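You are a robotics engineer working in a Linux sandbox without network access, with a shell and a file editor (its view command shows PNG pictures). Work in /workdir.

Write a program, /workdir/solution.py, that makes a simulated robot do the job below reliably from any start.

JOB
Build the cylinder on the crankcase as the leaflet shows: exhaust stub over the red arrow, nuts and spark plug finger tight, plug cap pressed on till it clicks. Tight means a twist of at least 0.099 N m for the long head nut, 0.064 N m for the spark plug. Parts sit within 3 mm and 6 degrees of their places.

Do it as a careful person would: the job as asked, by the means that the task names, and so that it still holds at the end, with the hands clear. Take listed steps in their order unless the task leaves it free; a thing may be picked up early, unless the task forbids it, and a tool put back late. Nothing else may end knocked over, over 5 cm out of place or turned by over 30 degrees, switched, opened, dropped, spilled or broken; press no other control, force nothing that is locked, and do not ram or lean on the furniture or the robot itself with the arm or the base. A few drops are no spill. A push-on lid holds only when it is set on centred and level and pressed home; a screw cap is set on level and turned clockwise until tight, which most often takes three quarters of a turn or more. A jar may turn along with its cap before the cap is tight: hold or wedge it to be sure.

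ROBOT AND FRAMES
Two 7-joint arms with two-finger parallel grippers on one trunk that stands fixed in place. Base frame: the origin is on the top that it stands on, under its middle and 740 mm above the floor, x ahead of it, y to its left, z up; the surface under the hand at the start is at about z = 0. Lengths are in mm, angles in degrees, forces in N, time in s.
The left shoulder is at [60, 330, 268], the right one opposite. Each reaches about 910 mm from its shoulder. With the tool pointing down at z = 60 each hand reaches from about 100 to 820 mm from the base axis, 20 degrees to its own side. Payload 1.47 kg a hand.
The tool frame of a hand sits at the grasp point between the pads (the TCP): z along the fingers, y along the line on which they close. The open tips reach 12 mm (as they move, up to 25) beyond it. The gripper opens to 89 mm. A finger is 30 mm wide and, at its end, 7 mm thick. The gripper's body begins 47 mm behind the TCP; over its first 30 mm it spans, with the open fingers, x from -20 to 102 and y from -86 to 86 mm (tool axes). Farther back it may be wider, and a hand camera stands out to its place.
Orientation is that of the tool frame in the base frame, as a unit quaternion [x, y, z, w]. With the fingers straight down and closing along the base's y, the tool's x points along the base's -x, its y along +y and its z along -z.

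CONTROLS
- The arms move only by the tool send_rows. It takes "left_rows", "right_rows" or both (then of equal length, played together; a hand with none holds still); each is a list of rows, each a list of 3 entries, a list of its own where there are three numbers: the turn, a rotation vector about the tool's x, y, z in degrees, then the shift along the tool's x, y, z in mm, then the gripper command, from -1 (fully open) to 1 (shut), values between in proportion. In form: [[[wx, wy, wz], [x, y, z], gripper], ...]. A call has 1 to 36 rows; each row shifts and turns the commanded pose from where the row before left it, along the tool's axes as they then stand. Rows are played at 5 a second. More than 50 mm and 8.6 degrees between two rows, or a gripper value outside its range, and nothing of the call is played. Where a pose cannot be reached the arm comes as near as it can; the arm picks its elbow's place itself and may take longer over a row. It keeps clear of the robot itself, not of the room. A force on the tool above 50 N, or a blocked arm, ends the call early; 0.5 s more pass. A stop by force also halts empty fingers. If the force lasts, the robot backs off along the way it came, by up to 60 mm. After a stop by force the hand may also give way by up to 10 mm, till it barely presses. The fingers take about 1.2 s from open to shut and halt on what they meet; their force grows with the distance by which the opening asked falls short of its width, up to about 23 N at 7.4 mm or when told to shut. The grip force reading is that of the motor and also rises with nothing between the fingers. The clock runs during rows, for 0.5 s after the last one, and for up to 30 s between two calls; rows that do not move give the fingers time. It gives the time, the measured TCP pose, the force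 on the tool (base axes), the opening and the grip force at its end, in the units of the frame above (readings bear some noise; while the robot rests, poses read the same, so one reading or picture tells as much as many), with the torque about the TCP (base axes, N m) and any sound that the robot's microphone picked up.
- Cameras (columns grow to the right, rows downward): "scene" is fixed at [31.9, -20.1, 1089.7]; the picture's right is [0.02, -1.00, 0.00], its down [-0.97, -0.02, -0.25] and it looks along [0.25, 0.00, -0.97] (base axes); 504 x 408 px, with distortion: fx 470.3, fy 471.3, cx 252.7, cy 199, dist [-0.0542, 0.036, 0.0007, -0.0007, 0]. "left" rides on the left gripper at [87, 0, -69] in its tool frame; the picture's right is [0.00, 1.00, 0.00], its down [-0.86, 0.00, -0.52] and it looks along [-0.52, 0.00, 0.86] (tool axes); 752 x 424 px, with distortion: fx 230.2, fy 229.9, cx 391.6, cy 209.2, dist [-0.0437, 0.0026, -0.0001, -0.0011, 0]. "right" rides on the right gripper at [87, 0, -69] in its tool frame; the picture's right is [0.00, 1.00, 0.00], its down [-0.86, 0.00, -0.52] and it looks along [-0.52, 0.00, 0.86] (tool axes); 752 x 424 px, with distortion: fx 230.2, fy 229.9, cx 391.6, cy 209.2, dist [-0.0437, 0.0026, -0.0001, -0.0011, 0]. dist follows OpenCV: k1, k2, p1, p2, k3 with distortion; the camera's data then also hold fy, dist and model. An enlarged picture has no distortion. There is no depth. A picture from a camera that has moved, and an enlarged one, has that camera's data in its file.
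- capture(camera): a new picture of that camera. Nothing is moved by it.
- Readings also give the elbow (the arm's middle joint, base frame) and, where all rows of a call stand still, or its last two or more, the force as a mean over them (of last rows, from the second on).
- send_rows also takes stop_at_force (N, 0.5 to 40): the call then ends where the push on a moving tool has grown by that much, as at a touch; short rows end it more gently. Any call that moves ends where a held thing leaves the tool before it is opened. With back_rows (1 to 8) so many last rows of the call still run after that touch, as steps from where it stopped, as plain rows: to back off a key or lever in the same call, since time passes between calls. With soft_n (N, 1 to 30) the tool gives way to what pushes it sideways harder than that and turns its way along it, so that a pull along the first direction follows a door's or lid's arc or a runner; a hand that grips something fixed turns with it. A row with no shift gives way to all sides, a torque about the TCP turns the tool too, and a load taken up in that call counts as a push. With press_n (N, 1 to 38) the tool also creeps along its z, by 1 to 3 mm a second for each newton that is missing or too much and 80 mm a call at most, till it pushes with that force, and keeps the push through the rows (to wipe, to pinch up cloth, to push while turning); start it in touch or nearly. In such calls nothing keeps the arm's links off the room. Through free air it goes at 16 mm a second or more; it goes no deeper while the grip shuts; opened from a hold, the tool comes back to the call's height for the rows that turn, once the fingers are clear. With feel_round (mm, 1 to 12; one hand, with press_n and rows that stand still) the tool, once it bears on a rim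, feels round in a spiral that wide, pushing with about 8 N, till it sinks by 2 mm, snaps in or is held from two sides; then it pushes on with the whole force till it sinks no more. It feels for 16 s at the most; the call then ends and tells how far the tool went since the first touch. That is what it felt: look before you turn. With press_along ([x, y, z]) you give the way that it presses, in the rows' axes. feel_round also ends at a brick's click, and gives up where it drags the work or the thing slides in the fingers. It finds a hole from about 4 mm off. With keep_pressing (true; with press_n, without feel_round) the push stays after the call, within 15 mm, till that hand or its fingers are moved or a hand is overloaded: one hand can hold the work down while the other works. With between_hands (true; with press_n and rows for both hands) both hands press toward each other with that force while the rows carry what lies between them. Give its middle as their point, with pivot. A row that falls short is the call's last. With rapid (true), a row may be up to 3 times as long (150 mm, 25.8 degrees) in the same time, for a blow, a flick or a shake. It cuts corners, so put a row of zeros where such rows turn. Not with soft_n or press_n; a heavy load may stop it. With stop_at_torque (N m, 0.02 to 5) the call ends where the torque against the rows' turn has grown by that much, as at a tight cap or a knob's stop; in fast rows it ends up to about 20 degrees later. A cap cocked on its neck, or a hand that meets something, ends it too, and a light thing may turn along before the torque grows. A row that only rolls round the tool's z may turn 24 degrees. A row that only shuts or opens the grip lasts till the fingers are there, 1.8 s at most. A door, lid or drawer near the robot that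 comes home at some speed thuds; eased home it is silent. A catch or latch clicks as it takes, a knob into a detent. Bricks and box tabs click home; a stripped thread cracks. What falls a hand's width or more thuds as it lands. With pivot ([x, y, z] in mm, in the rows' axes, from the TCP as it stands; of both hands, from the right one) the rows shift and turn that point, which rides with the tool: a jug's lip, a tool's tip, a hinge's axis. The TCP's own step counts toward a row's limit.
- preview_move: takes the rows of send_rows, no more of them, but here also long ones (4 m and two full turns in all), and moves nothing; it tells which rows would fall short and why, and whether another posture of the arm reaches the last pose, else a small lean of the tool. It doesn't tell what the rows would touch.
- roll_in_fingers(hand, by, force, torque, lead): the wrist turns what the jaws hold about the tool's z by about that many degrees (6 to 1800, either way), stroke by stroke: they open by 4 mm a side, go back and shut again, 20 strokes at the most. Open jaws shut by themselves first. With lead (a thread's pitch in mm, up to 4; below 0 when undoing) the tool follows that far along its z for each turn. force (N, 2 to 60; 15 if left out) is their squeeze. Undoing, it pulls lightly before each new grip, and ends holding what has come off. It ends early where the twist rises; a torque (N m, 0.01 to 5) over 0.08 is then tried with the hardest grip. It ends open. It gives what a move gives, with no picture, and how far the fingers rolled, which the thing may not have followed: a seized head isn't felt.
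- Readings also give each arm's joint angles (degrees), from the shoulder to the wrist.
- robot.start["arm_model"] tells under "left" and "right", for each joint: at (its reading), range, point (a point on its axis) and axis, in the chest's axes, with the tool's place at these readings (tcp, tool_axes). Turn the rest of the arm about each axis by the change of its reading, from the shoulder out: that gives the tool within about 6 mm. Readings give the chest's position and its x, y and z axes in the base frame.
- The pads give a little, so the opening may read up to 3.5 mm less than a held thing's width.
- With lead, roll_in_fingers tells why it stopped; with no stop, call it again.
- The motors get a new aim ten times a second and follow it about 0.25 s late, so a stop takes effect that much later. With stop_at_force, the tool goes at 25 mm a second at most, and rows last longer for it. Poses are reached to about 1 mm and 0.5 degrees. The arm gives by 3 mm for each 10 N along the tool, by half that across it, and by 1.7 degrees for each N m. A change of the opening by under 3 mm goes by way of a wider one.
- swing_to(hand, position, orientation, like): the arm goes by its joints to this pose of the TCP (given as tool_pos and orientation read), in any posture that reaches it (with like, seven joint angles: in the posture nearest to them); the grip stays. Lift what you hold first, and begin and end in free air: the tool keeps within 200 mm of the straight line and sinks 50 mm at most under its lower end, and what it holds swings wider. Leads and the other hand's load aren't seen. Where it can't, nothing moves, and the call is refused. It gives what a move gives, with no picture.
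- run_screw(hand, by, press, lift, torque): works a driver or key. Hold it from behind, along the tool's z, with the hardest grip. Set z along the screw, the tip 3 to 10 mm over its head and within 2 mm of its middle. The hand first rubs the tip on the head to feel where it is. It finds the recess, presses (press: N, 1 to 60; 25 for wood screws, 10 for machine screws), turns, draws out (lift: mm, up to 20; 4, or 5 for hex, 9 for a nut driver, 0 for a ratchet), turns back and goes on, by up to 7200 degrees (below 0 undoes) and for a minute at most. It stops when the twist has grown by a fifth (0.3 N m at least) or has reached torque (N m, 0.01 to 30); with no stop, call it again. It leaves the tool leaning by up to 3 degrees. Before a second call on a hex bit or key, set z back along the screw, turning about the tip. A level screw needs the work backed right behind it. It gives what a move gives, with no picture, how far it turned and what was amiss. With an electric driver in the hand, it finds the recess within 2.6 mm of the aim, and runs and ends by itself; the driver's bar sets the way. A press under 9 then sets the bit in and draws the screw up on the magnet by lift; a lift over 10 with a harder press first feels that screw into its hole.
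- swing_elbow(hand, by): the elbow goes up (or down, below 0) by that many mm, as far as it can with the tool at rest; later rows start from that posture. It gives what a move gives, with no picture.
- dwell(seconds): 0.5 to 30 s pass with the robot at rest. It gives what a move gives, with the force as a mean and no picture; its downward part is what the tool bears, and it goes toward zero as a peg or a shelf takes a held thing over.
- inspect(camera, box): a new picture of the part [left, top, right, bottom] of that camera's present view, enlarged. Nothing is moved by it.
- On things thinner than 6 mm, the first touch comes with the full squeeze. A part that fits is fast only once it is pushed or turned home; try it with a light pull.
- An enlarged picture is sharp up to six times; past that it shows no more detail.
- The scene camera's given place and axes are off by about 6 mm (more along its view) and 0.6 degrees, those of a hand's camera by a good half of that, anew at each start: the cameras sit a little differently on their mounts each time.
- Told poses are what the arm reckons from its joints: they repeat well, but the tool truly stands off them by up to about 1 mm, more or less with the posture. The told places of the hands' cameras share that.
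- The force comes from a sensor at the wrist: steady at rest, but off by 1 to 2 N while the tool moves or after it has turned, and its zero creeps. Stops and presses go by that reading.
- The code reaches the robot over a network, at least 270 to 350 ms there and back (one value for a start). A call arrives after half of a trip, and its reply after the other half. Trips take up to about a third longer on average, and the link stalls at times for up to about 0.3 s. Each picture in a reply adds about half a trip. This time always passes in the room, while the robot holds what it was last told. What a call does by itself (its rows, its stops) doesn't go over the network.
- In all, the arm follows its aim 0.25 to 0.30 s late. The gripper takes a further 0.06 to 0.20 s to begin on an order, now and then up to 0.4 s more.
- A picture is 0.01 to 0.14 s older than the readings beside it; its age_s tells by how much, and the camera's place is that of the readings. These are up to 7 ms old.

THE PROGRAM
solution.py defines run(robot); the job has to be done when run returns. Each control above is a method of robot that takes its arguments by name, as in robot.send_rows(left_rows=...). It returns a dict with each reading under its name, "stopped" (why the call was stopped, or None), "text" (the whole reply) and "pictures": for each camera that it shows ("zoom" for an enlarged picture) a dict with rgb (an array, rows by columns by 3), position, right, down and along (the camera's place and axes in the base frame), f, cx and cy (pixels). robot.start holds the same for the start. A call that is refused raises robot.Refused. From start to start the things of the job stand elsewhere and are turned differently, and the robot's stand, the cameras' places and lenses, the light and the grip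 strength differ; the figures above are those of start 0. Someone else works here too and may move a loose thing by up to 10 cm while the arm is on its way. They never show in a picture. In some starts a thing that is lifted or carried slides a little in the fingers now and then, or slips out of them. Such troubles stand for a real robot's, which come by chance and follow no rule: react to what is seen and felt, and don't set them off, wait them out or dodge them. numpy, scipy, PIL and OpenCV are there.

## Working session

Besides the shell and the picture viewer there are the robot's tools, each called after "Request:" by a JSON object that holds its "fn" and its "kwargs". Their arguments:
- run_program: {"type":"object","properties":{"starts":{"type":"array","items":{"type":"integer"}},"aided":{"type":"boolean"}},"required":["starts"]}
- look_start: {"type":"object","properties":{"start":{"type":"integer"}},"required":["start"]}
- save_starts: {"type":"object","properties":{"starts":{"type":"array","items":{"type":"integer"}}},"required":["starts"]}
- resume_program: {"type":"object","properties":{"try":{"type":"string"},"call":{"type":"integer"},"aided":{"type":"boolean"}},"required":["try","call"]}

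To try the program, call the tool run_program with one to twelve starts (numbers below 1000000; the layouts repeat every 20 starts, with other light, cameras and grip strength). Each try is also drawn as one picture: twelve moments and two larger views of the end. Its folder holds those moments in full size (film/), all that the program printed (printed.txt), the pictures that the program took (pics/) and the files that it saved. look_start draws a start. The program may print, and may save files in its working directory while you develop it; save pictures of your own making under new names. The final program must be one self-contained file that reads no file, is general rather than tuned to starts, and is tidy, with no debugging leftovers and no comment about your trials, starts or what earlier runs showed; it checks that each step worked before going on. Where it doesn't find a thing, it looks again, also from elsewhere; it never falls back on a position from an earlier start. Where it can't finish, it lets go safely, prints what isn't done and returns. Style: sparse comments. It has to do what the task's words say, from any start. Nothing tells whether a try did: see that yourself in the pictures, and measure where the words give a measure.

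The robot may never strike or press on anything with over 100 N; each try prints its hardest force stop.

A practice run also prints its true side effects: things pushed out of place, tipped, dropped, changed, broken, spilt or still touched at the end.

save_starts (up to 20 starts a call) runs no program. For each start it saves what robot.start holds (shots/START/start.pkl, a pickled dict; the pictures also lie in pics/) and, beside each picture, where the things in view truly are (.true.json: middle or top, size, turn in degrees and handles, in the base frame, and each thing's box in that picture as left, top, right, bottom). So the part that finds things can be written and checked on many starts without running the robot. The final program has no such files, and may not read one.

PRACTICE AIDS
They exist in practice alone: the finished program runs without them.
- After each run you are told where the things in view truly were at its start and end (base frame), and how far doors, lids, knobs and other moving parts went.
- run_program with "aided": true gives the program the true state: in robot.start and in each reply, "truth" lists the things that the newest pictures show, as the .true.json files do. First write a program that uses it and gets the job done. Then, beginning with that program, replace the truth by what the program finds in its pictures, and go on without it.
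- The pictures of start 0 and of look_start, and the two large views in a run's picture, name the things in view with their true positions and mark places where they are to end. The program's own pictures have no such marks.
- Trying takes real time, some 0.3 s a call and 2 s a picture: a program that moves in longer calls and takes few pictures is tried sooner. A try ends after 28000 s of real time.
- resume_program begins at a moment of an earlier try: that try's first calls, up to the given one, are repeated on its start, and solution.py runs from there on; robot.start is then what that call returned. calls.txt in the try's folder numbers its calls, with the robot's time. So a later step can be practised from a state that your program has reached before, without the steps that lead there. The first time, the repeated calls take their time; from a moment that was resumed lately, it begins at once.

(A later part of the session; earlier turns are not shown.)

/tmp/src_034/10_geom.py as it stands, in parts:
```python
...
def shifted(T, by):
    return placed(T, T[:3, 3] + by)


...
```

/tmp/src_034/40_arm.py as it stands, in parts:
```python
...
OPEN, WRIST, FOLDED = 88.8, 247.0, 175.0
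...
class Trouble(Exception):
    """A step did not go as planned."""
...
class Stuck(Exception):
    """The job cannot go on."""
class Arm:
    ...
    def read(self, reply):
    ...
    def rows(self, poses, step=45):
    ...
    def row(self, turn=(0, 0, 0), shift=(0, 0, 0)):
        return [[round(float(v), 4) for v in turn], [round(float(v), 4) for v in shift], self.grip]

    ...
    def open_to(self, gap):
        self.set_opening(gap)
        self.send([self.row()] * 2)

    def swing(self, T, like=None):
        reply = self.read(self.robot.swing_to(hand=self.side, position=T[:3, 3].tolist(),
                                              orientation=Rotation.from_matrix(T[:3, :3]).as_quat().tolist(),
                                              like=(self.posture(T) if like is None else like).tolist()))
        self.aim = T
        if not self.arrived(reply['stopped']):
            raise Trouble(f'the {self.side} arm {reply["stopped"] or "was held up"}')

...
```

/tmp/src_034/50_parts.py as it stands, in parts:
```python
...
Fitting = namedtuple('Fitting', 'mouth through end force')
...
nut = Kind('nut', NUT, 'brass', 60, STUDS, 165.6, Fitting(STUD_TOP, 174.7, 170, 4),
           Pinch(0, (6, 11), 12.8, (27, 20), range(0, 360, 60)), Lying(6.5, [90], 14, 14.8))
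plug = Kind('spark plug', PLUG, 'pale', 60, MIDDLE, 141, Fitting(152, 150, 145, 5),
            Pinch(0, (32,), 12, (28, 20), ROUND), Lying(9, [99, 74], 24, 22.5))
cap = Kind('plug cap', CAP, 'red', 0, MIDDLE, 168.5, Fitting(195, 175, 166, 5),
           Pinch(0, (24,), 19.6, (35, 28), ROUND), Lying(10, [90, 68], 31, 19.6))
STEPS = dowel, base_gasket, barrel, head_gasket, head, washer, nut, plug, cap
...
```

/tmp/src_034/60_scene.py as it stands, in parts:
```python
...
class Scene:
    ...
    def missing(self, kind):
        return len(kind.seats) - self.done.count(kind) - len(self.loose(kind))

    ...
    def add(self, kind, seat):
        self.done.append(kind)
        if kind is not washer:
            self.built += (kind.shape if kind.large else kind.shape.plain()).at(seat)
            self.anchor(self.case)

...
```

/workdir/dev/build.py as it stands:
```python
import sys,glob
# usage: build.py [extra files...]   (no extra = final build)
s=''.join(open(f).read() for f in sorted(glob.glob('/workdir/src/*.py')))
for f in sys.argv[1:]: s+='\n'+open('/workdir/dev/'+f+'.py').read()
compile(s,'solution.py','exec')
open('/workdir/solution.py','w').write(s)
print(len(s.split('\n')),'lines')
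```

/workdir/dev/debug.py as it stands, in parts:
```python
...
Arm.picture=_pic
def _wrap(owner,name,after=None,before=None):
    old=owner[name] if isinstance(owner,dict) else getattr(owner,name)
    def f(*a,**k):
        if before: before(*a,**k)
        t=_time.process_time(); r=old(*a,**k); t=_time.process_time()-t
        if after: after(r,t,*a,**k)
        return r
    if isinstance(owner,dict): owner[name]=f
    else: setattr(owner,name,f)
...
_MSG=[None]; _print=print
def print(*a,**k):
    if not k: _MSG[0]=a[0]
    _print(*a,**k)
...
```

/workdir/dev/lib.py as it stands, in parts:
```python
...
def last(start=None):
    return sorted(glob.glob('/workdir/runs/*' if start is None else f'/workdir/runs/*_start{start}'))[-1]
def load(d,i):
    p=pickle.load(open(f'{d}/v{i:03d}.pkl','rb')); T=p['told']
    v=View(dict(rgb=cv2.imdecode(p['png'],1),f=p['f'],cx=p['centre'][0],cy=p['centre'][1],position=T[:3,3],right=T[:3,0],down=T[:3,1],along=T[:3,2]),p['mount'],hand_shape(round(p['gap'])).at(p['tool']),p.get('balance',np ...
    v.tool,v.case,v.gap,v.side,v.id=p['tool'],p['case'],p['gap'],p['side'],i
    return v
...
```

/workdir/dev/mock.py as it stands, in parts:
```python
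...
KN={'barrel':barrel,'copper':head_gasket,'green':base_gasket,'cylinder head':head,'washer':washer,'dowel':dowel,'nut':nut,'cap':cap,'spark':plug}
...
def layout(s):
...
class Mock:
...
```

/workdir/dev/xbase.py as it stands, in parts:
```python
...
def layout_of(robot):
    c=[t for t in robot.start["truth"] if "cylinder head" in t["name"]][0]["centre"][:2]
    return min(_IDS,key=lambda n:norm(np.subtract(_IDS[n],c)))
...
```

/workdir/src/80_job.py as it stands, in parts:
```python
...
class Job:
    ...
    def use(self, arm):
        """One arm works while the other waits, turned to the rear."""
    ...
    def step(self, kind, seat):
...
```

View /workdir/runs/034_start335/film.png

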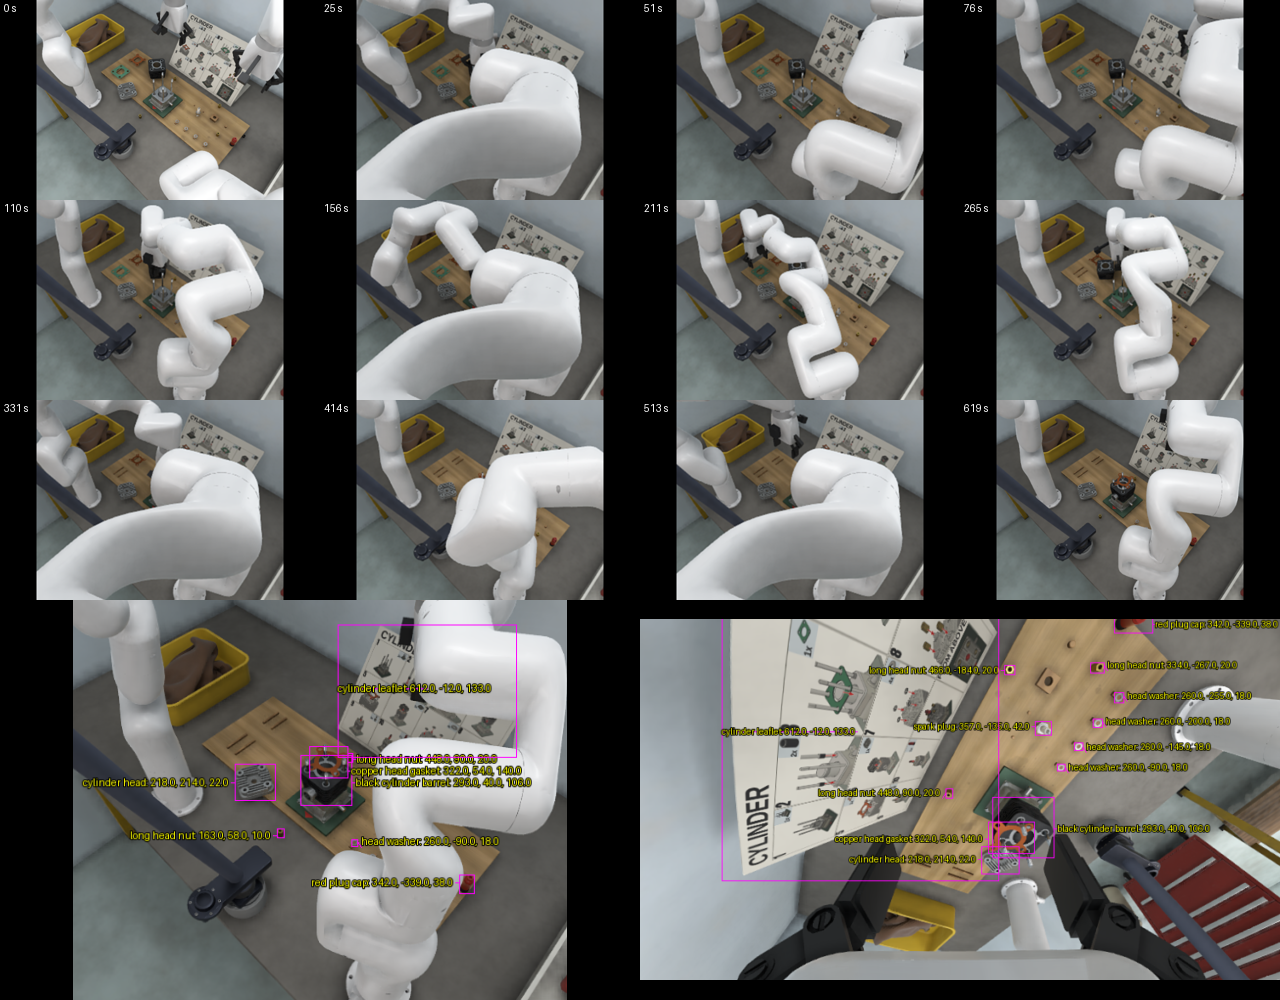

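```bash
cd /workdir && cat dev/xbase.py | cut -c1-200; cat dev/dry.py | cut -c1-200; python3 - <<'E'
import pickle
m=pickle.load(open('/workdir/runs/034_start335/v046.pkl','rb')); print(m['truth'][:3])
E
```

```text
_IDS={0: [233, 173], 1: [201, 124], 2: [237, 174], 3: [201, 249], 4: [248, 275], 5: [204, 182], 6: [203, 192], 7: [251, 217], 8: [199, 182], 9: [275, 210], 10: [273, 180], 11: [196, 221], 12: [122, 13
def layout_of(robot):
    c=[t for t in robot.start["truth"] if "cylinder head" in t["name"]][0]["centre"][:2]
    return min(_IDS,key=lambda n:norm(np.subtract(_IDS[n],c)))
_KN={'barrel':barrel,'copper':head_gasket,'green base':base_gasket,'cylinder head':head,'washer':washer,'dowel':dowel,'nut':nut,'cap':cap,'spark':plug}
def quick(robot,side=0):
    job=Job(robot); arm,other=job.arms[side],job.arms[1-side]
    job.n=layout_of(robot)
    right=job.arms[1]; left=job.arms[0]
    right.swing(right.beside)
    if side==0: right.swing(right.behind)
    else: left.swing(left.beside); left.swing(left.behind)
    arm.swing(arm.lookout); job.active=arm
    arm.send([arm.row()]); wide=arm.picture(); arm.balance=wide.balance=white_balance(wide.rgb)
    job.gauge_camera(arm,job.find_crankcase(arm,wide)); job.scene=Scene(arm.case)
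    job.scene.leaflet=LEAFLET.at(find_leaflet([wide],arm.case)).plain()
    for t in robot.start['truth']:
        k=next((k for n,k in _KN.items() if n in t['name']),None)
        if k:
            T=k.centred(spin(Z,t['yaw']+90),t['centre'])
            job.scene.parts.append(Part(k,T@pose(8*X*(k is barrel))))
    job.arms=[arm,arm]
    return job,arm
# dry.py exp N.. : runs an experiment against the mock
import sys; A=sys.argv[1:]; __name__='dry'
exec(open('/workdir/dev/mock.py').read())
def log(*a): pass
_TRUTH=[None]
def _tr(*a): return ""
def quick(r,side=0):
    j=r.job=Job(r); j.scene=layout(r.n); j.n=r.n
    for a in j.arms: a.case=j.scene.case
    arm=j.active=j.arms[side]; arm.swing(arm.lookout); j.arms=[arm,arm]
    j.search=lambda *a:None; j.examine=lambda a,p:None; j.gauge_hold=lambda a:None; j.check=lambda *a:True; j.seen_at=lambda *a:True; j.relocate=lambda a:None
    v=load('/workdir/runs/014_start7',49); arm.picture=lambda *a:v
    g=j.grasp
    def grasp(part,plan): r.width=plan.grip.width; g(part,plan)
    j.grasp=grasp
    return j,arm
for f in 'swing_elbow','dwell','preview_move':
    if not hasattr(Mock,f): setattr(Mock,f,lambda s,**k:s.st|dict(stopped=None,text=''))
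exec(open(f'/workdir/dev/{A[0]}.py').read())
for n in A[1:]:
    r=Mock(int(n)); r.n=int(n); _run(r); print(n,'ok',round(r.t),r.notes[:2])
[{'name': 'green base gasket', 'centre': [300.0, 40.0, 73.0], 'size': [80.0, 80.0, 1.0], 'yaw': -90.0, 'tilt': 0, 'foot_top_z': [72.0, 73.0]}, {'name': 'black cylinder barrel', 'centre': [293.0, 40.0, 106.0], 'size': [90.0, 106.0, 66.0], 'yaw': -91.0, 'tilt': 0, 'foot_top_z': [73.0, 139.0]}, {'name': 'copper head gasket', 'centre': [322.0, 54.0, 140.0], 'size': [76.0, 76.0, 1.0], 'yaw': -156.0, 'tilt': 0, 'foot_top_z': [139.0, 140.0]}]
```

```bash
cd /workdir && cat > dev/e13.py <<'E'

# drop injection
_D=dict(phase=None,kind=None,seen=set(),left={},rng=None,late=0); _CAP=[3300]
def _kt(t): return next((k for n,k in _KN.items() if n in t['name']),None)
def _note(r,t,a,*x):
    for t in _TRUTH[0] or []:
        key=(t['name'],*np.round(np.array(t['centre'])/3))
        if key not in _D['seen'] and _kt(t) is _D['kind'] and not a.load: log('LIES',t['name'],t['centre']-a.case[:3,3],'tilt',t['tilt'],'yaw',t['yaw'])
        _D['seen'].add(key)
_wrap(Arm,'picture',_note)
_send0=Arm.send
def _dsend(a,rows,**o):
    if a.load and _D['phase'] is not None and not o:
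        if _D['phase']==0:
            _D['phase']=None; k=int(_D['rng'].integers(0,len(rows))); g=1-2*min(OPEN,a.gap+8)/OPEN
            if _D['late']: k=len(rows)-int(_D['rng'].integers(2,_D['late']))
            _D['left'][a.load.kind]-=1; _D['kind']=a.load.kind
            _send0(a,rows[:k]+[[w,d,g] for w,d,_ in (rows+[a.row()]*3)[k:k+3]]); _send0(a,[a.row()]*2)
            log('DROP',a.load.kind.name,k,len(rows),a.place-a.case[:3,3]); raise Trouble('DROP')
        _D['phase']-=1
    return _send0(a,rows,**o)
Arm.send=_dsend
def _pre(j,part,plan):
    k=part.kind; _D['phase']=None
    if plan.grip.use=='fit' and _D['left'].get(k,0)>0 and j.scene.done.count(k)==len(k.seats)-1: _D['phase']=int(_D['late']>0 or _D['rng'].random()>0.15)
_wrap(Job,'grasp',None,_pre)
def _spin(j,arm,kind,goal): arm.load=None; arm.open_to(kind.pinch.width+9)
Job.spin_down=_spin; Job.tighten=lambda *a:None; Job.confirm=lambda *a:None
nut.seats=[shifted(s,7.4*Z) for s in nut.seats]; plug.seats=[shifted(s,6.6*Z) for s in plug.seats]; cap.seats=[shifted(s,6.6*Z) for s in cap.seats]
cap.fitting=Fitting(201.6,181.6,172.6,5); Job.clicked=lambda j:True
_choose=Job.choose
def _ch(j,kind):
    if _D['kind'] is kind and j.scene.missing(kind)>0: raise Stuck('not found')
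    if _time.time()-_T0>_CAP[0]: raise RuntimeError('time')
    return _choose(j,kind)
Job.choose=_ch
def _setup(n): return {dowel:2,base_gasket:2,barrel:2,head_gasket:2,head:2,nut:2,plug:2} if n in (1,2,4,5,6,10) else {washer:2,nut:2,plug:2,cap:2}
def _run(robot):
    job=Job(robot); n=layout_of(robot); _D['rng']=np.random.default_rng(n+int(robot.start['left_tool_pos'][0]*10)); _D['left']=_setup(n)
    job.survey()
    for kind in STEPS:
        for seat in kind.seats:
            if not any(_D['left'].get(k) for k in STEPS[STEPS.index(kind):]): return
            try: job.step(kind,seat); _D['kind'] is kind and log('RESULT ok',kind.name)
            except Stuck as e:
                log('RESULT FAIL',kind.name,e)
                if kind in (barrel,head,plug): return
                job.recover(); job.scene.add(kind,seat)
def print(*a,**k):
    if k: _print(*a,**k)
    else: _MSG[0]=a[0]
E
cat > /tmp/dry13.py <<'E'
import sys; __name__='dry'
exec(open('/workdir/dev/mock.py').read())
import time as _time; _T0=_time.time(); _TRUTH=[None]; _MSG=[None]; _print=print; _KN=KN
def log(*a): _print(*a)
s=open('/workdir/dev/debug.py').read(); exec(s[s.index('def _wrap'):s.index('_NAMES=')])
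exec(open('/workdir/dev/e13.py').read())
for n in 4,12:
    r=Mock(n); layout_of=lambda r:n
    def survey(j):
        r.job=j; j.scene=layout(n)
        for a in j.arms: a.case=j.scene.case
        j.arms[0].swing(j.arms[0].lookout); j.use(j.arms[1])
        j.examine=lambda a,p:None; j.gauge_hold=lambda a:None; j.check=lambda *a,**k:True; j.seen_at=lambda *a:True; j.relocate=lambda a:None
        g=j.grasp; last=[None]
        def grasp(part,plan):
            r.width=plan.grip.width; last[0]=part; g(part,plan)
        j.grasp=grasp; j.search=lambda *a:None
        rec=j.recover
        def recover(): r.width=0; j.active.gap=0; j.scene.parts.append(last[0]); rec()
        j.recover=recover
    Job.survey=survey; _run(r)
E
python3 /tmp/dry13.py 2>&1 | tail -32 | cut -c1-100 | paste - - - ; python3 dev/build.py debug xbase e13
```

```text
DROP dowel 5 13 [-39.73 -55.94 227.88]	RESULT ok dowel	DROP base gasket 16 18 [ -0.     1.68 210.23]
DROP base gasket 15 18 [ -0.     1.68 210.23]	RESULT ok base gasket	DROP barrel 8 20 [ 75.56  61.43 264.67]
DROP barrel 0 4 [123.34 212.22 128.67]	RESULT ok barrel	DROP head gasket 3 5 [109.61 303.87 105.34]
DROP head gasket 13 17 [ -0.     0.   211.91]	RESULT ok head gasket	DROP head 5 14 [ 16.14  71.21 235.27]
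DROP head 5 14 [ 16.14  71.21 235.27]	RESULT ok head	DROP nut 12 13 [-28.95 -29.05 248.84]
DROP nut 4 13 [  24.3  -133.65  195.31]	RESULT ok nut	DROP spark plug 5 15 [ 63.58 -91.2  269.82]
DROP spark plug 9 15 [  0.     0.   269.82]	RESULT ok spark plug	DROP washer 10 14 [-28.94 -29.06 216.99]
DROP washer 3 14 [ -14.04 -172.45  220.99]	RESULT ok washer	DROP nut 10 11 [-28.94 -29.06 243.84]
DROP nut 0 11 [-119.99 -111.41  170.94]	RESULT ok nut	DROP spark plug 8 18 [ 118.16 -101.77  269.82]
DROP spark plug 17 18 [  0.     0.   269.82]	RESULT ok spark plug	DROP plug cap 12 20 [ 53.37  72.47 280.59]
DROP plug cap 13 20 [ 53.37  72.47 280.59]	RESULT ok plug cap	
2089 lines
```

Request:
{"fn": "run_program", "kwargs": {"starts": [341,342,344,345,346,350,352,354,355,358,343,359], "aided": true}}

```text
start 341: the program ran to its end; ended at 643 s after 295 calls; force stops 0; side effects: none; picture: runs/035_start341/film.png
truly, at the start (base frame, mm): green base gasket middle [283.0, 245.0, 18.0], turned -90.0 degrees; black cylinder barrel middle [441.0, 55.0, 43.0], turned 90.0 degrees; copper head gasket middle [410.0, 245.0, 18.0], turned -90.0 degrees; cylinder head middle [201.0, 124.0, 21.0], turned 117.0 degrees; hollow dowel middle [261.0, -423.0, 17.0], turned -162.0 degrees; hollow dowel middle [346.0, -235.0, 17.0], turned -34.0 degrees; head washer middle [260.0, -190.0, 18.0], turned -90.0 degrees; head washer middle [260.0, -245.0, 18.0], turned -90.0 degrees; head washer middle [260.0, -300.0, 18.0], turned -90.0 degrees; head washer middle [260.0, -355.0, 18.0], turned -90.0 degrees; long head nut middle [290.0, -255.0, 20.0], turned 167.0 degrees; long head nut middle [437.0, -243.0, 20.0], turned 124.0 degrees; long head nut middle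 [302.0, -165.0, 20.0], turned -81.0 degrees; long head nut middle [222.0, -204.0, 20.0], turned 114.0 degrees; spark plug middle [501.0, -301.0, 32.0], turned 160.0 degrees; red plug cap middle [453.0, -131.0, 38.0], turned 8.0 degrees
truly, at the end (base frame, mm): green base gasket middle [300.0, -60.0, 73.0], turned -90.0 degrees; black cylinder barrel middle [372.0, 128.0, 43.0], turned -158.0 degrees; copper head gasket middle [410.0, 245.0, 18.0], turned -90.0 degrees; cylinder head middle [201.0, 124.0, 21.0], turned 117.0 degrees; hollow dowel middle [307.0, -122.0, 28.0], turned 128.0 degrees; hollow dowel middle [271.0, -31.0, 72.0], turned -18.0 degrees; head washer middle [260.0, -190.0, 18.0], turned -90.0 degrees; head washer middle [260.0, -245.0, 18.0], turned -90.0 degrees; head washer middle [260.0, -300.0, 18.0], turned -90.0 degrees; head washer middle [260.0, -355.0, 18.0], turned -90.0 degrees; long head nut middle [290.0, -255.0, 20.0], turned 167.0 degrees; long head nut middle [437.0, -243.0, 20.0], turned 124.0 degrees; long head nut middle [302.0, -165.0, 20.0], turned -81.0 degrees; long head nut middle [222.0, -204.0, 20.0], turned 114.0 degrees; spark plug middle [501.0, -301.0, 32.0], turned 160.0 degrees; red plug cap middle [453.0, -131.0, 38.0], turned 8.0 degrees

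start 342: the program ran to its end; ended at 955 s after 432 calls; force stops 0; side effects: none; picture: runs/035_start342/film.png
truly, at the start (base frame, mm): green base gasket middle [283.0, 295.0, 18.0], turned -90.0 degrees; black cylinder barrel middle [409.0, 160.0, 43.0], turned -90.0 degrees; copper head gasket middle [410.0, 295.0, 18.0], turned -90.0 degrees; cylinder head middle [237.0, 174.0, 22.0], turned 131.0 degrees; hollow dowel middle [224.0, -338.0, 17.0], turned -136.0 degrees; hollow dowel middle [273.0, -103.0, 17.0], turned -151.0 degrees; head washer middle [260.0, -140.0, 18.0], turned -90.0 degrees; head washer middle [260.0, -195.0, 18.0], turned -90.0 degrees; head washer middle [260.0, -250.0, 18.0], turned -90.0 degrees; head washer middle [260.0, -305.0, 18.0], turned -90.0 degrees; long head nut middle [356.0, -187.0, 20.0], turned 125.0 degrees; long head nut middle [473.0, -233.0, 20.0], turned 65.0 degrees; long head nut middle [177.0, -336.0, 10.0], turned 8.0 degrees; long head nut middle [163.0, -154.0, 10.0], turned -73.0 degrees; spark plug middle [413.0, -88.0, 42.0], turned 57.0 degrees; red plug cap middle [241.0, -382.0, 38.0], turned -178.0 degrees
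truly, at the end (base frame, mm): green base gasket middle [300.0, -11.0, 73.0], turned -91.0 degrees; black cylinder barrel middle [293.0, -9.0, 106.0], turned -90.0 degrees; copper head gasket middle [301.0, -10.0, 140.0], turned -90.0 degrees; cylinder head middle [268.0, 141.0, 22.0], turned -90.0 degrees; hollow dowel middle [329.0, -39.0, 72.0], turned -145.0 degrees; hollow dowel middle [271.0, 19.0, 72.0], turned -149.0 degrees; head washer middle [260.0, -140.0, 18.0], turned -90.0 degrees; head washer middle [260.0, -195.0, 18.0], turned -90.0 degrees; head washer middle [260.0, -250.0, 18.0], turned -90.0 degrees; head washer middle [260.0, -305.0, 18.0], turned -90.0 degrees; long head nut middle [356.0, -187.0, 20.0], turned 125.0 degrees; long head nut middle [473.0, -233.0, 20.0], turned 65.0 degrees; long head nut middle [177.0, -336.0, 10.0], turned 8.0 degrees; long head nut middle [163.0, -154.0, 10.0], turned -73.0 degrees; spark plug middle [413.0, -88.0, 42.0], turned 57.0 degrees; red plug cap middle [241.0, -382.0, 38.0], turned -178.0 degrees

start 344: the program ran to its end; ended at 800 s after 374 calls; force stops 0; side effects: none; picture: runs/035_start344/film.png
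truly, at the start (base frame, mm): green base gasket middle [283.0, 395.0, 18.0], turned -90.0 degrees; black cylinder barrel middle [409.0, 276.0, 43.0], turned 47.0 degrees; copper head gasket middle [410.0, 395.0, 18.0], turned -90.0 degrees; cylinder head middle [248.0, 275.0, 22.0], turned -100.0 degrees; hollow dowel middle [351.0, -136.0, 17.0], turned -59.0 degrees; hollow dowel middle [172.0, -22.0, 7.0], turned -8.0 degrees; head washer middle [260.0, -40.0, 18.0], turned -90.0 degrees; head washer middle [260.0, -95.0, 18.0], turned -90.0 degrees; head washer middle [260.0, -150.0, 18.0], turned -90.0 degrees; head washer middle [260.0, -205.0, 18.0], turned -90.0 degrees; long head nut middle [437.0, 132.0, 20.0], turned -112.0 degrees; long head nut middle [382.0, -33.0, 20.0], turned 76.0 degrees; long head nut middle [381.0, -192.0, 20.0], turned 28.0 degrees; long head nut middle [432.0, -17.0, 20.0], turned 104.0 degrees; spark plug middle [419.0, -98.0, 42.0], turned -147.0 degrees; red plug cap middle [424.0, -273.0, 38.0], turned -168.0 degrees
truly, at the end (base frame, mm): green base gasket middle [300.0, 89.0, 73.0], turned -180.0 degrees; black cylinder barrel middle [665.0, 449.0, 48.0], turned 105.0 degrees; copper head gasket middle [410.0, 395.0, 18.0], turned -90.0 degrees; cylinder head middle [248.0, 275.0, 22.0], turned -100.0 degrees; hollow dowel middle [271.0, 119.0, 72.0], turned 4.0 degrees; hollow dowel middle [329.0, 61.0, 72.0], turned 116.0 degrees; head washer middle [260.0, -40.0, 18.0], turned -90.0 degrees; head washer middle [260.0, -95.0, 18.0], turned -90.0 degrees; head washer middle [260.0, -150.0, 18.0], turned -90.0 degrees; head washer middle [260.0, -205.0, 18.0], turned -90.0 degrees; long head nut middle [437.0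, 132.0, 20.0], turned -112.0 degrees; long head nut middle [382.0, -33.0, 20.0], turned 76.0 degrees; long head nut middle [381.0, -192.0, 20.0], turned 28.0 degrees; long head nut middle [432.0, -17.0, 20.0], turned 104.0 degrees; spark plug middle [419.0, -98.0, 42.0], turned -147.0 degrees; red plug cap middle [424.0, -273.0, 38.0], turned -168.0 degrees

start 345: the program ran to its end; ended at 1415 s after 689 calls; force stops 0; side effects: none; picture: runs/035_start345/film.png
truly, at the start (base frame, mm): green base gasket middle [233.0, 295.0, 18.0], turned -90.0 degrees; black cylinder barrel middle [351.0, 176.0, 43.0], turned 103.0 degrees; copper head gasket middle [360.0, 295.0, 18.0], turned -90.0 degrees; cylinder head middle [204.0, 182.0, 22.0], turned 71.0 degrees; hollow dowel middle [408.0, -34.0, 17.0], turned 9.0 degrees; hollow dowel middle [144.0, -163.0, 7.0], turned -71.0 degrees; head washer middle [210.0, -140.0, 18.0], turned -90.0 degrees; head washer middle [210.0, -195.0, 18.0], turned -90.0 degrees; head washer middle [210.0, -250.0, 18.0], turned -90.0 degrees; head washer middle [210.0, -305.0, 18.0], turned -90.0 degrees; long head nut middle [274.0, -248.0, 20.0], turned -114.0 degrees; long head nut middle [229.0, -399.0, 20.0], turned 123.0 degrees; long head nut middle [304.0, -200.0, 20.0], turned 174.0 degrees; long head nut middle [342.0, 12.0, 20.0], turned -179.0 degrees; spark plug middle [117.0, -199.0, 32.0], turned 99.0 degrees; red plug cap middle [425.0, -295.0, 38.0], turned -11.0 degrees
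truly, at the end (base frame, mm): green base gasket middle [248.0, -9.0, 80.0], turned -90.0 degrees; black cylinder barrel middle [94.0, -81.0, 33.0], turned -88.0 degrees; copper head gasket middle [360.0, 295.0, 18.0], turned -90.0 degrees; cylinder head middle [204.0, 182.0, 22.0], turned 71.0 degrees; hollow dowel middle [221.0, 19.0, 72.0], turned 23.0 degrees; hollow dowel middle [279.0, -38.0, 72.0], turned -29.0 degrees; head washer middle [210.0, -140.0, 18.0], turned -90.0 degrees; head washer middle [210.0, -195.0, 18.0], turned -90.0 degrees; head washer middle [210.0, -250.0, 18.0], turned -90.0 degrees; head washer middle [210.0, -305.0, 18.0], turned -90.0 degrees; long head nut middle [274.0, -248.0, 20.0], turned -114.0 degrees; long head nut middle [229.0, -399.0, 20.0], turned 123.0 degrees; long head nut middle [304.0, -200.0, 20.0], turned 174.0 degrees; long head nut middle [342.0, 12.0, 20.0], turned -179.0 degrees; spark plug middle [117.0, -199.0, 32.0], turned 99.0 degrees; red plug cap middle [425.0, -295.0, 38.0], turned -11.0 degrees

start 346: the program ran to its end; ended at 1482 s after 622 calls; force stops 0; side effects: none; picture: runs/035_start346/film.png
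truly, at the start (base frame, mm): green base gasket middle [283.0, 345.0, 18.0], turned -90.0 degrees; black cylinder barrel middle [433.0, 58.0, 43.0], turned -178.0 degrees; copper head gasket middle [410.0, 345.0, 18.0], turned -90.0 degrees; cylinder head middle [203.0, 192.0, 21.0], turned -61.0 degrees; hollow dowel middle [164.0, -206.0, 7.0], turned -4.0 degrees; hollow dowel middle [179.0, 30.0, 7.0], turned -66.0 degrees; head washer middle [260.0, -90.0, 18.0], turned -90.0 degrees; head washer middle [260.0, -145.0, 18.0], turned -90.0 degrees; head washer middle [260.0, -200.0, 18.0], turned -90.0 degrees; head washer middle [260.0, -255.0, 18.0], turned -90.0 degrees; long head nut middle [223.0, -221.0, 20.0], turned 166.0 degrees; long head nut middle [392.0, -311.0, 20.0], turned 84.0 degrees; long head nut middle [334.0, -264.0, 20.0], turned -177.0 degrees; long head nut middle [435.0, -274.0, 20.0], turned -110.0 degrees; spark plug middle [451.0, -83.0, 42.0], turned -67.0 degrees; red plug cap middle [464.0, -165.0, 38.0], turned -61.0 degrees
truly, at the end (base frame, mm): green base gasket middle [300.0, 40.0, 73.0], turned -91.0 degrees; black cylinder barrel middle [292.0, 40.0, 106.0], turned -90.0 degrees; copper head gasket middle [300.0, 40.0, 140.0], turned 180.0 degrees; cylinder head middle [300.0, 41.0, 152.0], turned -90.0 degrees; hollow dowel middle [271.0, 69.0, 72.0], turned -57.0 degrees; head washer middle [271.0, 69.0, 165.0], turned -75.0 degrees; head washer middle [329.0, 11.0, 165.0], turned -75.0 degrees; head washer middle [329.0, 69.0, 165.0], turned -59.0 degrees; head washer middle [271.0, 11.0, 165.0], turned -75.0 degrees; long head nut middle [271.0, 69.0, 183.0], turned -163.0 degrees; long head nut middle [-10.0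, -22.0, 7.0], turned -45.0 degrees; long head nut middle [329.0, 11.0, 183.0], turned -122.0 degrees; long head nut middle [329.0, 69.0, 183.0], turned -61.0 degrees; spark plug middle [300.0, 41.0, 180.0], turned -68.0 degrees; red plug cap middle [464.0, -165.0, 38.0], turned -61.0 degrees; crankcase stand middle [300.0, 40.0, 93.0], turned -90.0 degrees

start 350: the program ran to its end; ended at 628 s after 286 calls; force stops 0; side effects: none; picture: runs/035_start350/film.png
truly, at the start (base frame, mm): green base gasket middle [283.0, 345.0, 18.0], turned -90.0 degrees; black cylinder barrel middle [403.0, 190.0, 43.0], turned 21.0 degrees; copper head gasket middle [410.0, 345.0, 18.0], turned -90.0 degrees; cylinder head middle [273.0, 180.0, 22.0], turned 91.0 degrees; hollow dowel middle [196.0, -101.0, 7.0], turned -35.0 degrees; hollow dowel middle [470.0, -130.0, 17.0], turned 1.0 degrees; head washer middle [260.0, -90.0, 18.0], turned -90.0 degrees; head washer middle [260.0, -145.0, 18.0], turned -90.0 degrees; head washer middle [260.0, -200.0, 18.0], turned -90.0 degrees; head washer middle [260.0, -255.0, 18.0], turned -90.0 degrees; long head nut middle [338.0, -287.0, 20.0], turned 164.0 degrees; long head nut middle [403.0, -131.0, 20.0], turned 167.0 degrees; long head nut middle [438.0, -227.0, 20.0], turned 92.0 degrees; long head nut middle [187.0, -248.0, 10.0], turned 126.0 degrees; spark plug middle [428.0, 45.0, 42.0], turned -128.0 degrees; red plug cap middle [200.0, -287.0, 28.0], turned 45.0 degrees
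truly, at the end (base frame, mm): green base gasket middle [301.0, 40.0, 73.0], turned -90.0 degrees; black cylinder barrel middle [331.0, 72.0, 158.0], turned -99.0 degrees; copper head gasket middle [410.0, 345.0, 18.0], turned -90.0 degrees; cylinder head middle [273.0, 179.0, 22.0], turned 89.0 degrees; hollow dowel middle [271.0, 69.0, 72.0], turned -27.0 degrees; hollow dowel middle [329.0, 11.0, 72.0], turned 25.0 degrees; head washer middle [260.0, -90.0, 18.0], turned -90.0 degrees; head washer middle [260.0, -145.0, 18.0], turned -90.0 degrees; head washer middle [260.0, -200.0, 18.0], turned -90.0 degrees; head washer middle [260.0, -255.0, 18.0], turned -90.0 degrees; long head nut middle [338.0, -287.0, 20.0], turned 164.0 degrees; long head nut middle [403.0, -131.0, 20.0], turned 167.0 degrees; long head nut middle [438.0, -227.0, 20.0], turned 92.0 degrees; long head nut middle [187.0, -248.0, 10.0], turned 126.0 degrees; spark plug middle [428.0, 45.0, 42.0], turned -128.0 degrees; red plug cap middle [200.0, -287.0, 28.0], turned 45.0 degrees

start 352: the program ran to its end; ended at 20 s after 7 calls; force stops 0; side effects: none; picture: runs/035_start352/film.png
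truly, at the start (base frame, mm): green base gasket middle [233.0, 295.0, 18.0], turned -90.0 degrees; black cylinder barrel middle [359.0, 160.0, 43.0], turned -90.0 degrees; copper head gasket middle [360.0, 295.0, 18.0], turned -90.0 degrees; cylinder head middle [122.0, 131.0, 18.0], turned -66.0 degrees; hollow dowel middle [418.0, -28.0, 17.0], turned 158.0 degrees; hollow dowel middle [386.0, -93.0, 17.0], turned 17.0 degrees; head washer middle [210.0, -140.0, 18.0], turned -90.0 degrees; head washer middle [210.0, -195.0, 18.0], turned -90.0 degrees; head washer middle [210.0, -250.0, 18.0], turned -90.0 degrees; head washer middle [210.0, -305.0, 18.0], turned -90.0 degrees; long head nut middle [178.0, -113.0, 20.0], turned 7.0 degrees; long head nut middle [129.0, -121.0, 10.0], turned 105.0 degrees; long head nut middle [371.0, -180.0, 20.0], turned -144.0 degrees; long head nut middle [177.0, -150.0, 20.0], turned 95.0 degrees; spark plug middle [442.0, -294.0, 32.0], turned 149.0 degrees; cylinder leaflet middle [565.0, -35.0, 133.0], turned -95.0 degrees
truly, at the end (base frame, mm): green base gasket middle [233.0, 295.0, 18.0], turned -90.0 degrees; black cylinder barrel middle [359.0, 160.0, 43.0], turned -90.0 degrees; copper head gasket middle [360.0, 295.0, 18.0], turned -90.0 degrees; cylinder head middle [122.0, 131.0, 18.0], turned -66.0 degrees; hollow dowel middle [418.0, -28.0, 17.0], turned 158.0 degrees; hollow dowel middle [386.0, -93.0, 17.0], turned 17.0 degrees; head washer middle [210.0, -140.0, 18.0], turned -90.0 degrees; head washer middle [210.0, -195.0, 18.0], turned -90.0 degrees; head washer middle [210.0, -250.0, 18.0], turned -90.0 degrees; head washer middle [210.0, -305.0, 18.0], turned -90.0 degrees; long head nut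 middle [178.0, -113.0, 20.0], turned 7.0 degrees; long head nut middle [129.0, -121.0, 10.0], turned 105.0 degrees; long head nut middle [371.0, -180.0, 20.0], turned -144.0 degrees; long head nut middle [177.0, -150.0, 20.0], turned 95.0 degrees; spark plug middle [442.0, -294.0, 32.0], turned 149.0 degrees; red plug cap middle [239.0, -357.0, 38.0], turned -171.0 degrees

start 354: the program ran to its end; ended at 1610 s after 681 calls; force stops 0; side effects: none; picture: runs/035_start354/film.png
truly, at the start (base frame, mm): green base gasket middle [283.0, 295.0, 18.0], turned -90.0 degrees; black cylinder barrel middle [447.0, 5.0, 43.0], turned -174.0 degrees; copper head gasket middle [410.0, 295.0, 18.0], turned -90.0 degrees; cylinder head middle [346.0, 145.0, 22.0], turned 137.0 degrees; hollow dowel middle [461.0, -200.0, 17.0], turned 80.0 degrees; hollow dowel middle [417.0, -238.0, 17.0], turned -55.0 degrees; head washer middle [260.0, -140.0, 18.0], turned -90.0 degrees; head washer middle [260.0, -195.0, 18.0], turned -90.0 degrees; head washer middle [260.0, -250.0, 18.0], turned -90.0 degrees; head washer middle [260.0, -305.0, 18.0], turned -90.0 degrees; long head nut middle [448.0, -111.0, 20.0], turned -108.0 degrees; long head nut middle [352.0, -347.0, 20.0], turned -163.0 degrees; long head nut middle [226.0, -225.0, 20.0], turned -17.0 degrees; long head nut middle [193.0, -150.0, 10.0], turned 76.0 degrees; spark plug middle [200.0, -266.0, 32.0], turned -91.0 degrees; red plug cap middle [164.0, -75.0, 28.0], turned -154.0 degrees
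truly, at the end (base frame, mm): green base gasket middle [301.0, -10.0, 73.0], turned -90.0 degrees; black cylinder barrel middle [292.0, -10.0, 106.0], turned -89.0 degrees; copper head gasket middle [300.0, -10.0, 140.0], turned 179.0 degrees; cylinder head middle [300.0, -10.0, 152.0], turned 90.0 degrees; hollow dowel middle [271.0, 19.0, 72.0], turned 84.0 degrees; hollow dowel middle [329.0, -39.0, 72.0], turned -69.0 degrees; head washer middle [271.0, 19.0, 165.0], turned -98.0 degrees; head washer middle [329.0, -39.0, 165.0], turned -74.0 degrees; head washer middle [329.0, 19.0, 165.0], turned -75.0 degrees; head washer middle [271.0, -39.0, 165.0], turned 83.0 degrees; long head nut middle [329.0, -39.0, 183.0], turned -106.0 degrees; long head nut middle [270.0, -39.0, 183.0], turned -148.0 degrees; long head nut middle [329.0, 19.0, 183.0], turned 17.0 degrees; long head nut middle [271.0, 19.0, 183.0], turned 91.0 degrees; spark plug middle [300.0, -11.0, 180.0], turned 0.0 degrees; red plug cap middle [300.0, -11.0, 204.0], turned -170.0 degrees

start 355: the program ran to its end; ended at 1414 s after 607 calls; force stops 0; side effects: none; picture: runs/035_start355/film.png
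truly, at the start (base frame, mm): green base gasket middle [283.0, 345.0, 18.0], turned -90.0 degrees; black cylinder barrel middle [422.0, 200.0, 43.0], turned 139.0 degrees; copper head gasket middle [410.0, 345.0, 18.0], turned -90.0 degrees; cylinder head middle [218.0, 214.0, 22.0], turned 63.0 degrees; hollow dowel middle [166.0, -240.0, 7.0], turned -110.0 degrees; hollow dowel middle [415.0, -357.0, 7.0], turned -102.0 degrees; head washer middle [260.0, -90.0, 18.0], turned -90.0 degrees; head washer middle [260.0, -145.0, 18.0], turned -90.0 degrees; head washer middle [260.0, -200.0, 18.0], turned -90.0 degrees; head washer middle [260.0, -255.0, 18.0], turned -90.0 degrees; long head nut middle [163.0, 58.0, 10.0], turned 165.0 degrees; long head nut middle [448.0, 90.0, 20.0], turned 110.0 degrees; long head nut middle [334.0, -267.0, 20.0], turned 46.0 degrees; long head nut middle [466.0, -184.0, 20.0], turned -60.0 degrees; spark plug middle [357.0, -135.0, 42.0], turned 164.0 degrees; red plug cap middle [342.0, -339.0, 38.0], turned -31.0 degrees
truly, at the end (base frame, mm): green base gasket middle [300.0, 40.0, 73.0], turned -91.0 degrees; black cylinder barrel middle [293.0, 40.0, 106.0], turned -90.0 degrees; copper head gasket middle [301.0, 40.0, 140.0], turned 179.0 degrees; cylinder head middle [301.0, 39.0, 152.0], turned 90.0 degrees; hollow dowel middle [329.0, 11.0, 72.0], turned -71.0 degrees; hollow dowel middle [271.0, 69.0, 72.0], turned -35.0 degrees; head washer middle [271.0, 69.0, 165.0], turned -75.0 degrees; head washer middle [329.0, 11.0, 165.0], turned -76.0 degrees; head washer middle [329.0, 69.0, 165.0], turned -60.0 degrees; head washer middle [272.0, 11.0, 165.0], turned -169.0 degrees; long head nut middle [271.0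, 69.0, 183.0], turned 151.0 degrees; long head nut middle [329.0, 11.0, 183.0], turned 119.0 degrees; long head nut middle [271.0, 11.0, 183.0], turned 89.0 degrees; long head nut middle [329.0, 69.0, 183.0], turned -32.0 degrees; spark plug middle [301.0, 40.0, 180.0], turned 103.0 degrees; red plug cap middle [301.0, 40.0, 204.0], turned 60.0 degrees

start 358: the program ran to its end; ended at 980 s after 426 calls; force stops 0; side effects: none; picture: runs/035_start358/film.png
truly, at the start (base frame, mm): green base gasket middle [283.0, 345.0, 18.0], turned -90.0 degrees; black cylinder barrel middle [409.0, 210.0, 43.0], turned -90.0 degrees; copper head gasket middle [410.0, 345.0, 18.0], turned -90.0 degrees; cylinder head middle [202.0, 205.0, 21.0], turned -52.0 degrees; hollow dowel middle [450.0, 68.0, 17.0], turned 117.0 degrees; hollow dowel middle [177.0, 51.0, 7.0], turned 126.0 degrees; head washer middle [260.0, -90.0, 18.0], turned -90.0 degrees; head washer middle [260.0, -145.0, 18.0], turned -90.0 degrees; head washer middle [260.0, -200.0, 18.0], turned -90.0 degrees; head washer middle [260.0, -255.0, 18.0], turned -90.0 degrees; long head nut middle [419.0, -34.0, 20.0], turned -8.0 degrees; long head nut middle [172.0, -189.0, 10.0], turned -147.0 degrees; long head nut middle [314.0, -111.0, 20.0], turned 146.0 degrees; long head nut middle [424.0, -232.0, 20.0], turned 158.0 degrees; spark plug middle [441.0, -171.0, 42.0], turned -155.0 degrees; red plug cap middle [447.0, 12.0, 38.0], turned 80.0 degrees
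truly, at the end (base frame, mm): green base gasket middle [300.0, 41.0, 73.0], turned -90.0 degrees; black cylinder barrel middle [292.0, 41.0, 106.0], turned -90.0 degrees; copper head gasket middle [300.0, 40.0, 140.0], turned -180.0 degrees; cylinder head middle [299.0, 41.0, 152.0], turned -90.0 degrees; hollow dowel middle [271.0, 69.0, 72.0], turned 124.0 degrees; hollow dowel middle [329.0, 11.0, 72.0], turned 117.0 degrees; head washer middle [271.0, 69.0, 165.0], turned -63.0 degrees; head washer middle [329.0, 11.0, 165.0], turned -75.0 degrees; head washer middle [329.0, 69.0, 165.0], turned -60.0 degrees; head washer middle [271.0, 11.0, 165.0], turned -45.0 degrees; long head nut middle [329.0, 11.0, 183.0], turned 0.0 degrees; long head nut middle [329.0, 69.0, 183.0], turned -119.0 degrees; long head nut middle [270.0, 69.0, 183.0], turned -163.0 degrees; long head nut middle [271.0, 11.0, 183.0], turned 148.0 degrees; spark plug middle [307.0, 53.0, 168.0], turned -4.0 degrees; red plug cap middle [447.0, 12.0, 38.0], turned 80.0 degrees

start 343: the program ran to its end; ended at 1500 s after 604 calls; force stops 0; side effects: none; picture: runs/035_start343/film.png
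truly, at the start (base frame, mm): green base gasket middle [283.0, 395.0, 18.0], turned -90.0 degrees; black cylinder barrel middle [409.0, 260.0, 43.0], turned -90.0 degrees; copper head gasket middle [410.0, 395.0, 18.0], turned -90.0 degrees; cylinder head middle [201.0, 249.0, 21.0], turned -115.0 degrees; hollow dowel middle [359.0, -11.0, 17.0], turned 50.0 degrees; hollow dowel middle [299.0, -144.0, 17.0], turned -46.0 degrees; head washer middle [260.0, -40.0, 18.0], turned -90.0 degrees; head washer middle [260.0, -95.0, 18.0], turned -90.0 degrees; head washer middle [260.0, -150.0, 18.0], turned -90.0 degrees; head washer middle [260.0, -205.0, 18.0], turned -90.0 degrees; long head nut middle [338.0, -269.0, 20.0], turned -109.0 degrees; long head nut middle [180.0, 164.0, 10.0], turned 56.0 degrees; long head nut middle [470.0, 67.0, 20.0], turned -131.0 degrees; long head nut middle [402.0, -319.0, 7.0], turned 76.0 degrees; spark plug middle [213.0, -66.0, 42.0], turned -105.0 degrees; red plug cap middle [290.0, -263.0, 38.0], turned -79.0 degrees
truly, at the end (base frame, mm): green base gasket middle [299.0, 91.0, 73.0], turned -179.0 degrees; black cylinder barrel middle [292.0, 90.0, 106.0], turned -90.0 degrees; copper head gasket middle [300.0, 90.0, 140.0], turned 180.0 degrees; cylinder head middle [300.0, 90.0, 152.0], turned -90.0 degrees; hollow dowel middle [329.0, 62.0, 72.0], turned 36.0 degrees; hollow dowel middle [271.0, 120.0, 72.0], turned -18.0 degrees; head washer middle [271.0, 119.0, 165.0], turned -75.0 degrees; head washer middle [329.0, 61.0, 165.0], turned -89.0 degrees; head washer middle [329.0, 119.0, 165.0], turned -75.0 degrees; head washer middle [271.0, 61.0, 165.0], turned -100.0 degrees; long head nut middle [329.0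, 119.0, 183.0], turned -60.0 degrees; long head nut middle [271.0, 119.0, 183.0], turned 43.0 degrees; long head nut middle [329.0, 61.0, 183.0], turned -122.0 degrees; long head nut middle [271.0, 61.0, 183.0], turned 15.0 degrees; spark plug middle [300.0, 89.0, 180.0], turned -179.0 degrees; red plug cap middle [307.0, 66.0, 192.0], turned -50.0 degrees

start 359: the program ran to its end; ended at 1654 s after 640 calls; force stops 0; side effects: none; picture: runs/035_start359/film.png
truly, at the start (base frame, mm): green base gasket middle [283.0, 245.0, 18.0], turned -90.0 degrees; black cylinder barrel middle [409.0, 110.0, 43.0], turned -90.0 degrees; copper head gasket middle [410.0, 245.0, 18.0], turned -90.0 degrees; cylinder head middle [205.0, 111.0, 21.0], turned 108.0 degrees; hollow dowel middle [452.0, -36.0, 17.0], turned -155.0 degrees; hollow dowel middle [349.0, -199.0, 17.0], turned 10.0 degrees; head washer middle [260.0, -190.0, 18.0], turned -90.0 degrees; head washer middle [260.0, -245.0, 18.0], turned -90.0 degrees; head washer middle [260.0, -300.0, 18.0], turned -90.0 degrees; head washer middle [260.0, -355.0, 18.0], turned -90.0 degrees; long head nut middle [491.0, 24.0, 10.0], turned 45.0 degrees; long head nut middle [190.0, -390.0, 7.0], turned -80.0 degrees; long head nut middle [425.0, -228.0, 20.0], turned 104.0 degrees; long head nut middle [421.0, -305.0, 20.0], turned 28.0 degrees; spark plug middle [354.0, -167.0, 42.0], turned -168.0 degrees; red plug cap middle [212.0, -422.0, 38.0], turned -51.0 degrees
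truly, at the end (base frame, mm): green base gasket middle [300.0, -60.0, 73.0], turned -89.0 degrees; black cylinder barrel middle [292.0, -60.0, 106.0], turned -90.0 degrees; copper head gasket middle [300.0, -61.0, 140.0], turned -90.0 degrees; cylinder head middle [300.0, -61.0, 152.0], turned 90.0 degrees; hollow dowel middle [329.0, -89.0, 72.0], turned -158.0 degrees; hollow dowel middle [271.0, -31.0, 72.0], turned 31.0 degrees; head washer middle [271.0, -31.0, 165.0], turned -75.0 degrees; head washer middle [329.0, -89.0, 165.0], turned -75.0 degrees; head washer middle [330.0, -31.0, 165.0], turned -76.0 degrees; head washer middle [269.0, -116.0, 23.0], turned 42.0 degrees; long head nut middle [329.0, -89.0, 183.0], turned 46.0 degrees; long head nut middle [271.0, -89.0, 183.0], turned 179.0 degrees; long head nut middle [271.0, -31.0, 183.0], turned 136.0 degrees; long head nut middle [329.0, -31.0, 183.0], turned 75.0 degrees; spark plug middle [509.0, -219.0, 9.0], turned 72.0 degrees; red plug cap middle [520.0, -421.0, 28.0], turned -52.0 degrees
```

```bash
cd /workdir; cut -c1-330 runs/035_start352/out.txt | tail -30; cat runs/035_start352/calls.txt
```

```text
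[5 13s] crankcase [249.6 -10.5   0. ] y-0 t0.0 0.73 1.9s
[7 19s] Traceback (most recent call last):
  File "solution.py", line 2003, in run
    try: _run(Spy(robot))
         ~~~~^^^^^^^^^^^^
  File "solution.py", line 2077, in _run
    job.survey()
    ~~~~~~~~~~^^
  File "solution.py", line 1411, in survey
    self.gauge_camera(arm, self.scene.case if self.scene else self.find_crankcase(arm, wide))
    ~~~~~~~~~~~~~~~~~^^^^^^^^^^^^^^^^^^^^^^^^^^^^^^^^^^^^^^^^^^^^^^^^^^^^^^^^^^^^^^^^^^^^^^^^
  File "solution.py", line 1950, in f
    t=_time.process_time(); r=old(*a,**k); t=_time.process_time()-t
                              ~~~^^^^^^^^
  File "solution.py", line 1440, in gauge_camera
    views.append(arm.look(apply(case, 105 * Z), 95))
                 ~~~~~~~~^^^^^^^^^^^^^^^^^^^^^^^^^^
  File "solution.py", line 834, in look
    return self.picture(np.r_[middle - half, middle + half])
           ~~~~~~~~~~~~^^^^^^^^^^^^^^^^^^^^^^^^^^^^^^^^^^^^^
  File "solution.py", line 1951, in f
    if after: after(r,t,*a,**k)
              ~~~~~^^^^^^^^^^^^
  File "solution.py", line 2045, in _note
    if key not in _D['seen'] and _kt(t) is _D['kind'] and not a.load: log('LIES',t['name'],t['centre']-a.case[:3,3],'tilt',t['tilt'],'yaw',t['yaw'])
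                                                                                                       ~~~~~~^^^^^^
TypeError: 'NoneType' object is not subscriptable

[7 19s] end real 36
1 4.5 s swing_to
2 7.6 s swing_to
3 11.7 s swing_to
4 12.6 s send_rows
5 12.9 s inspect
6 19.4 s send_rows
7 19.7 s inspect
```

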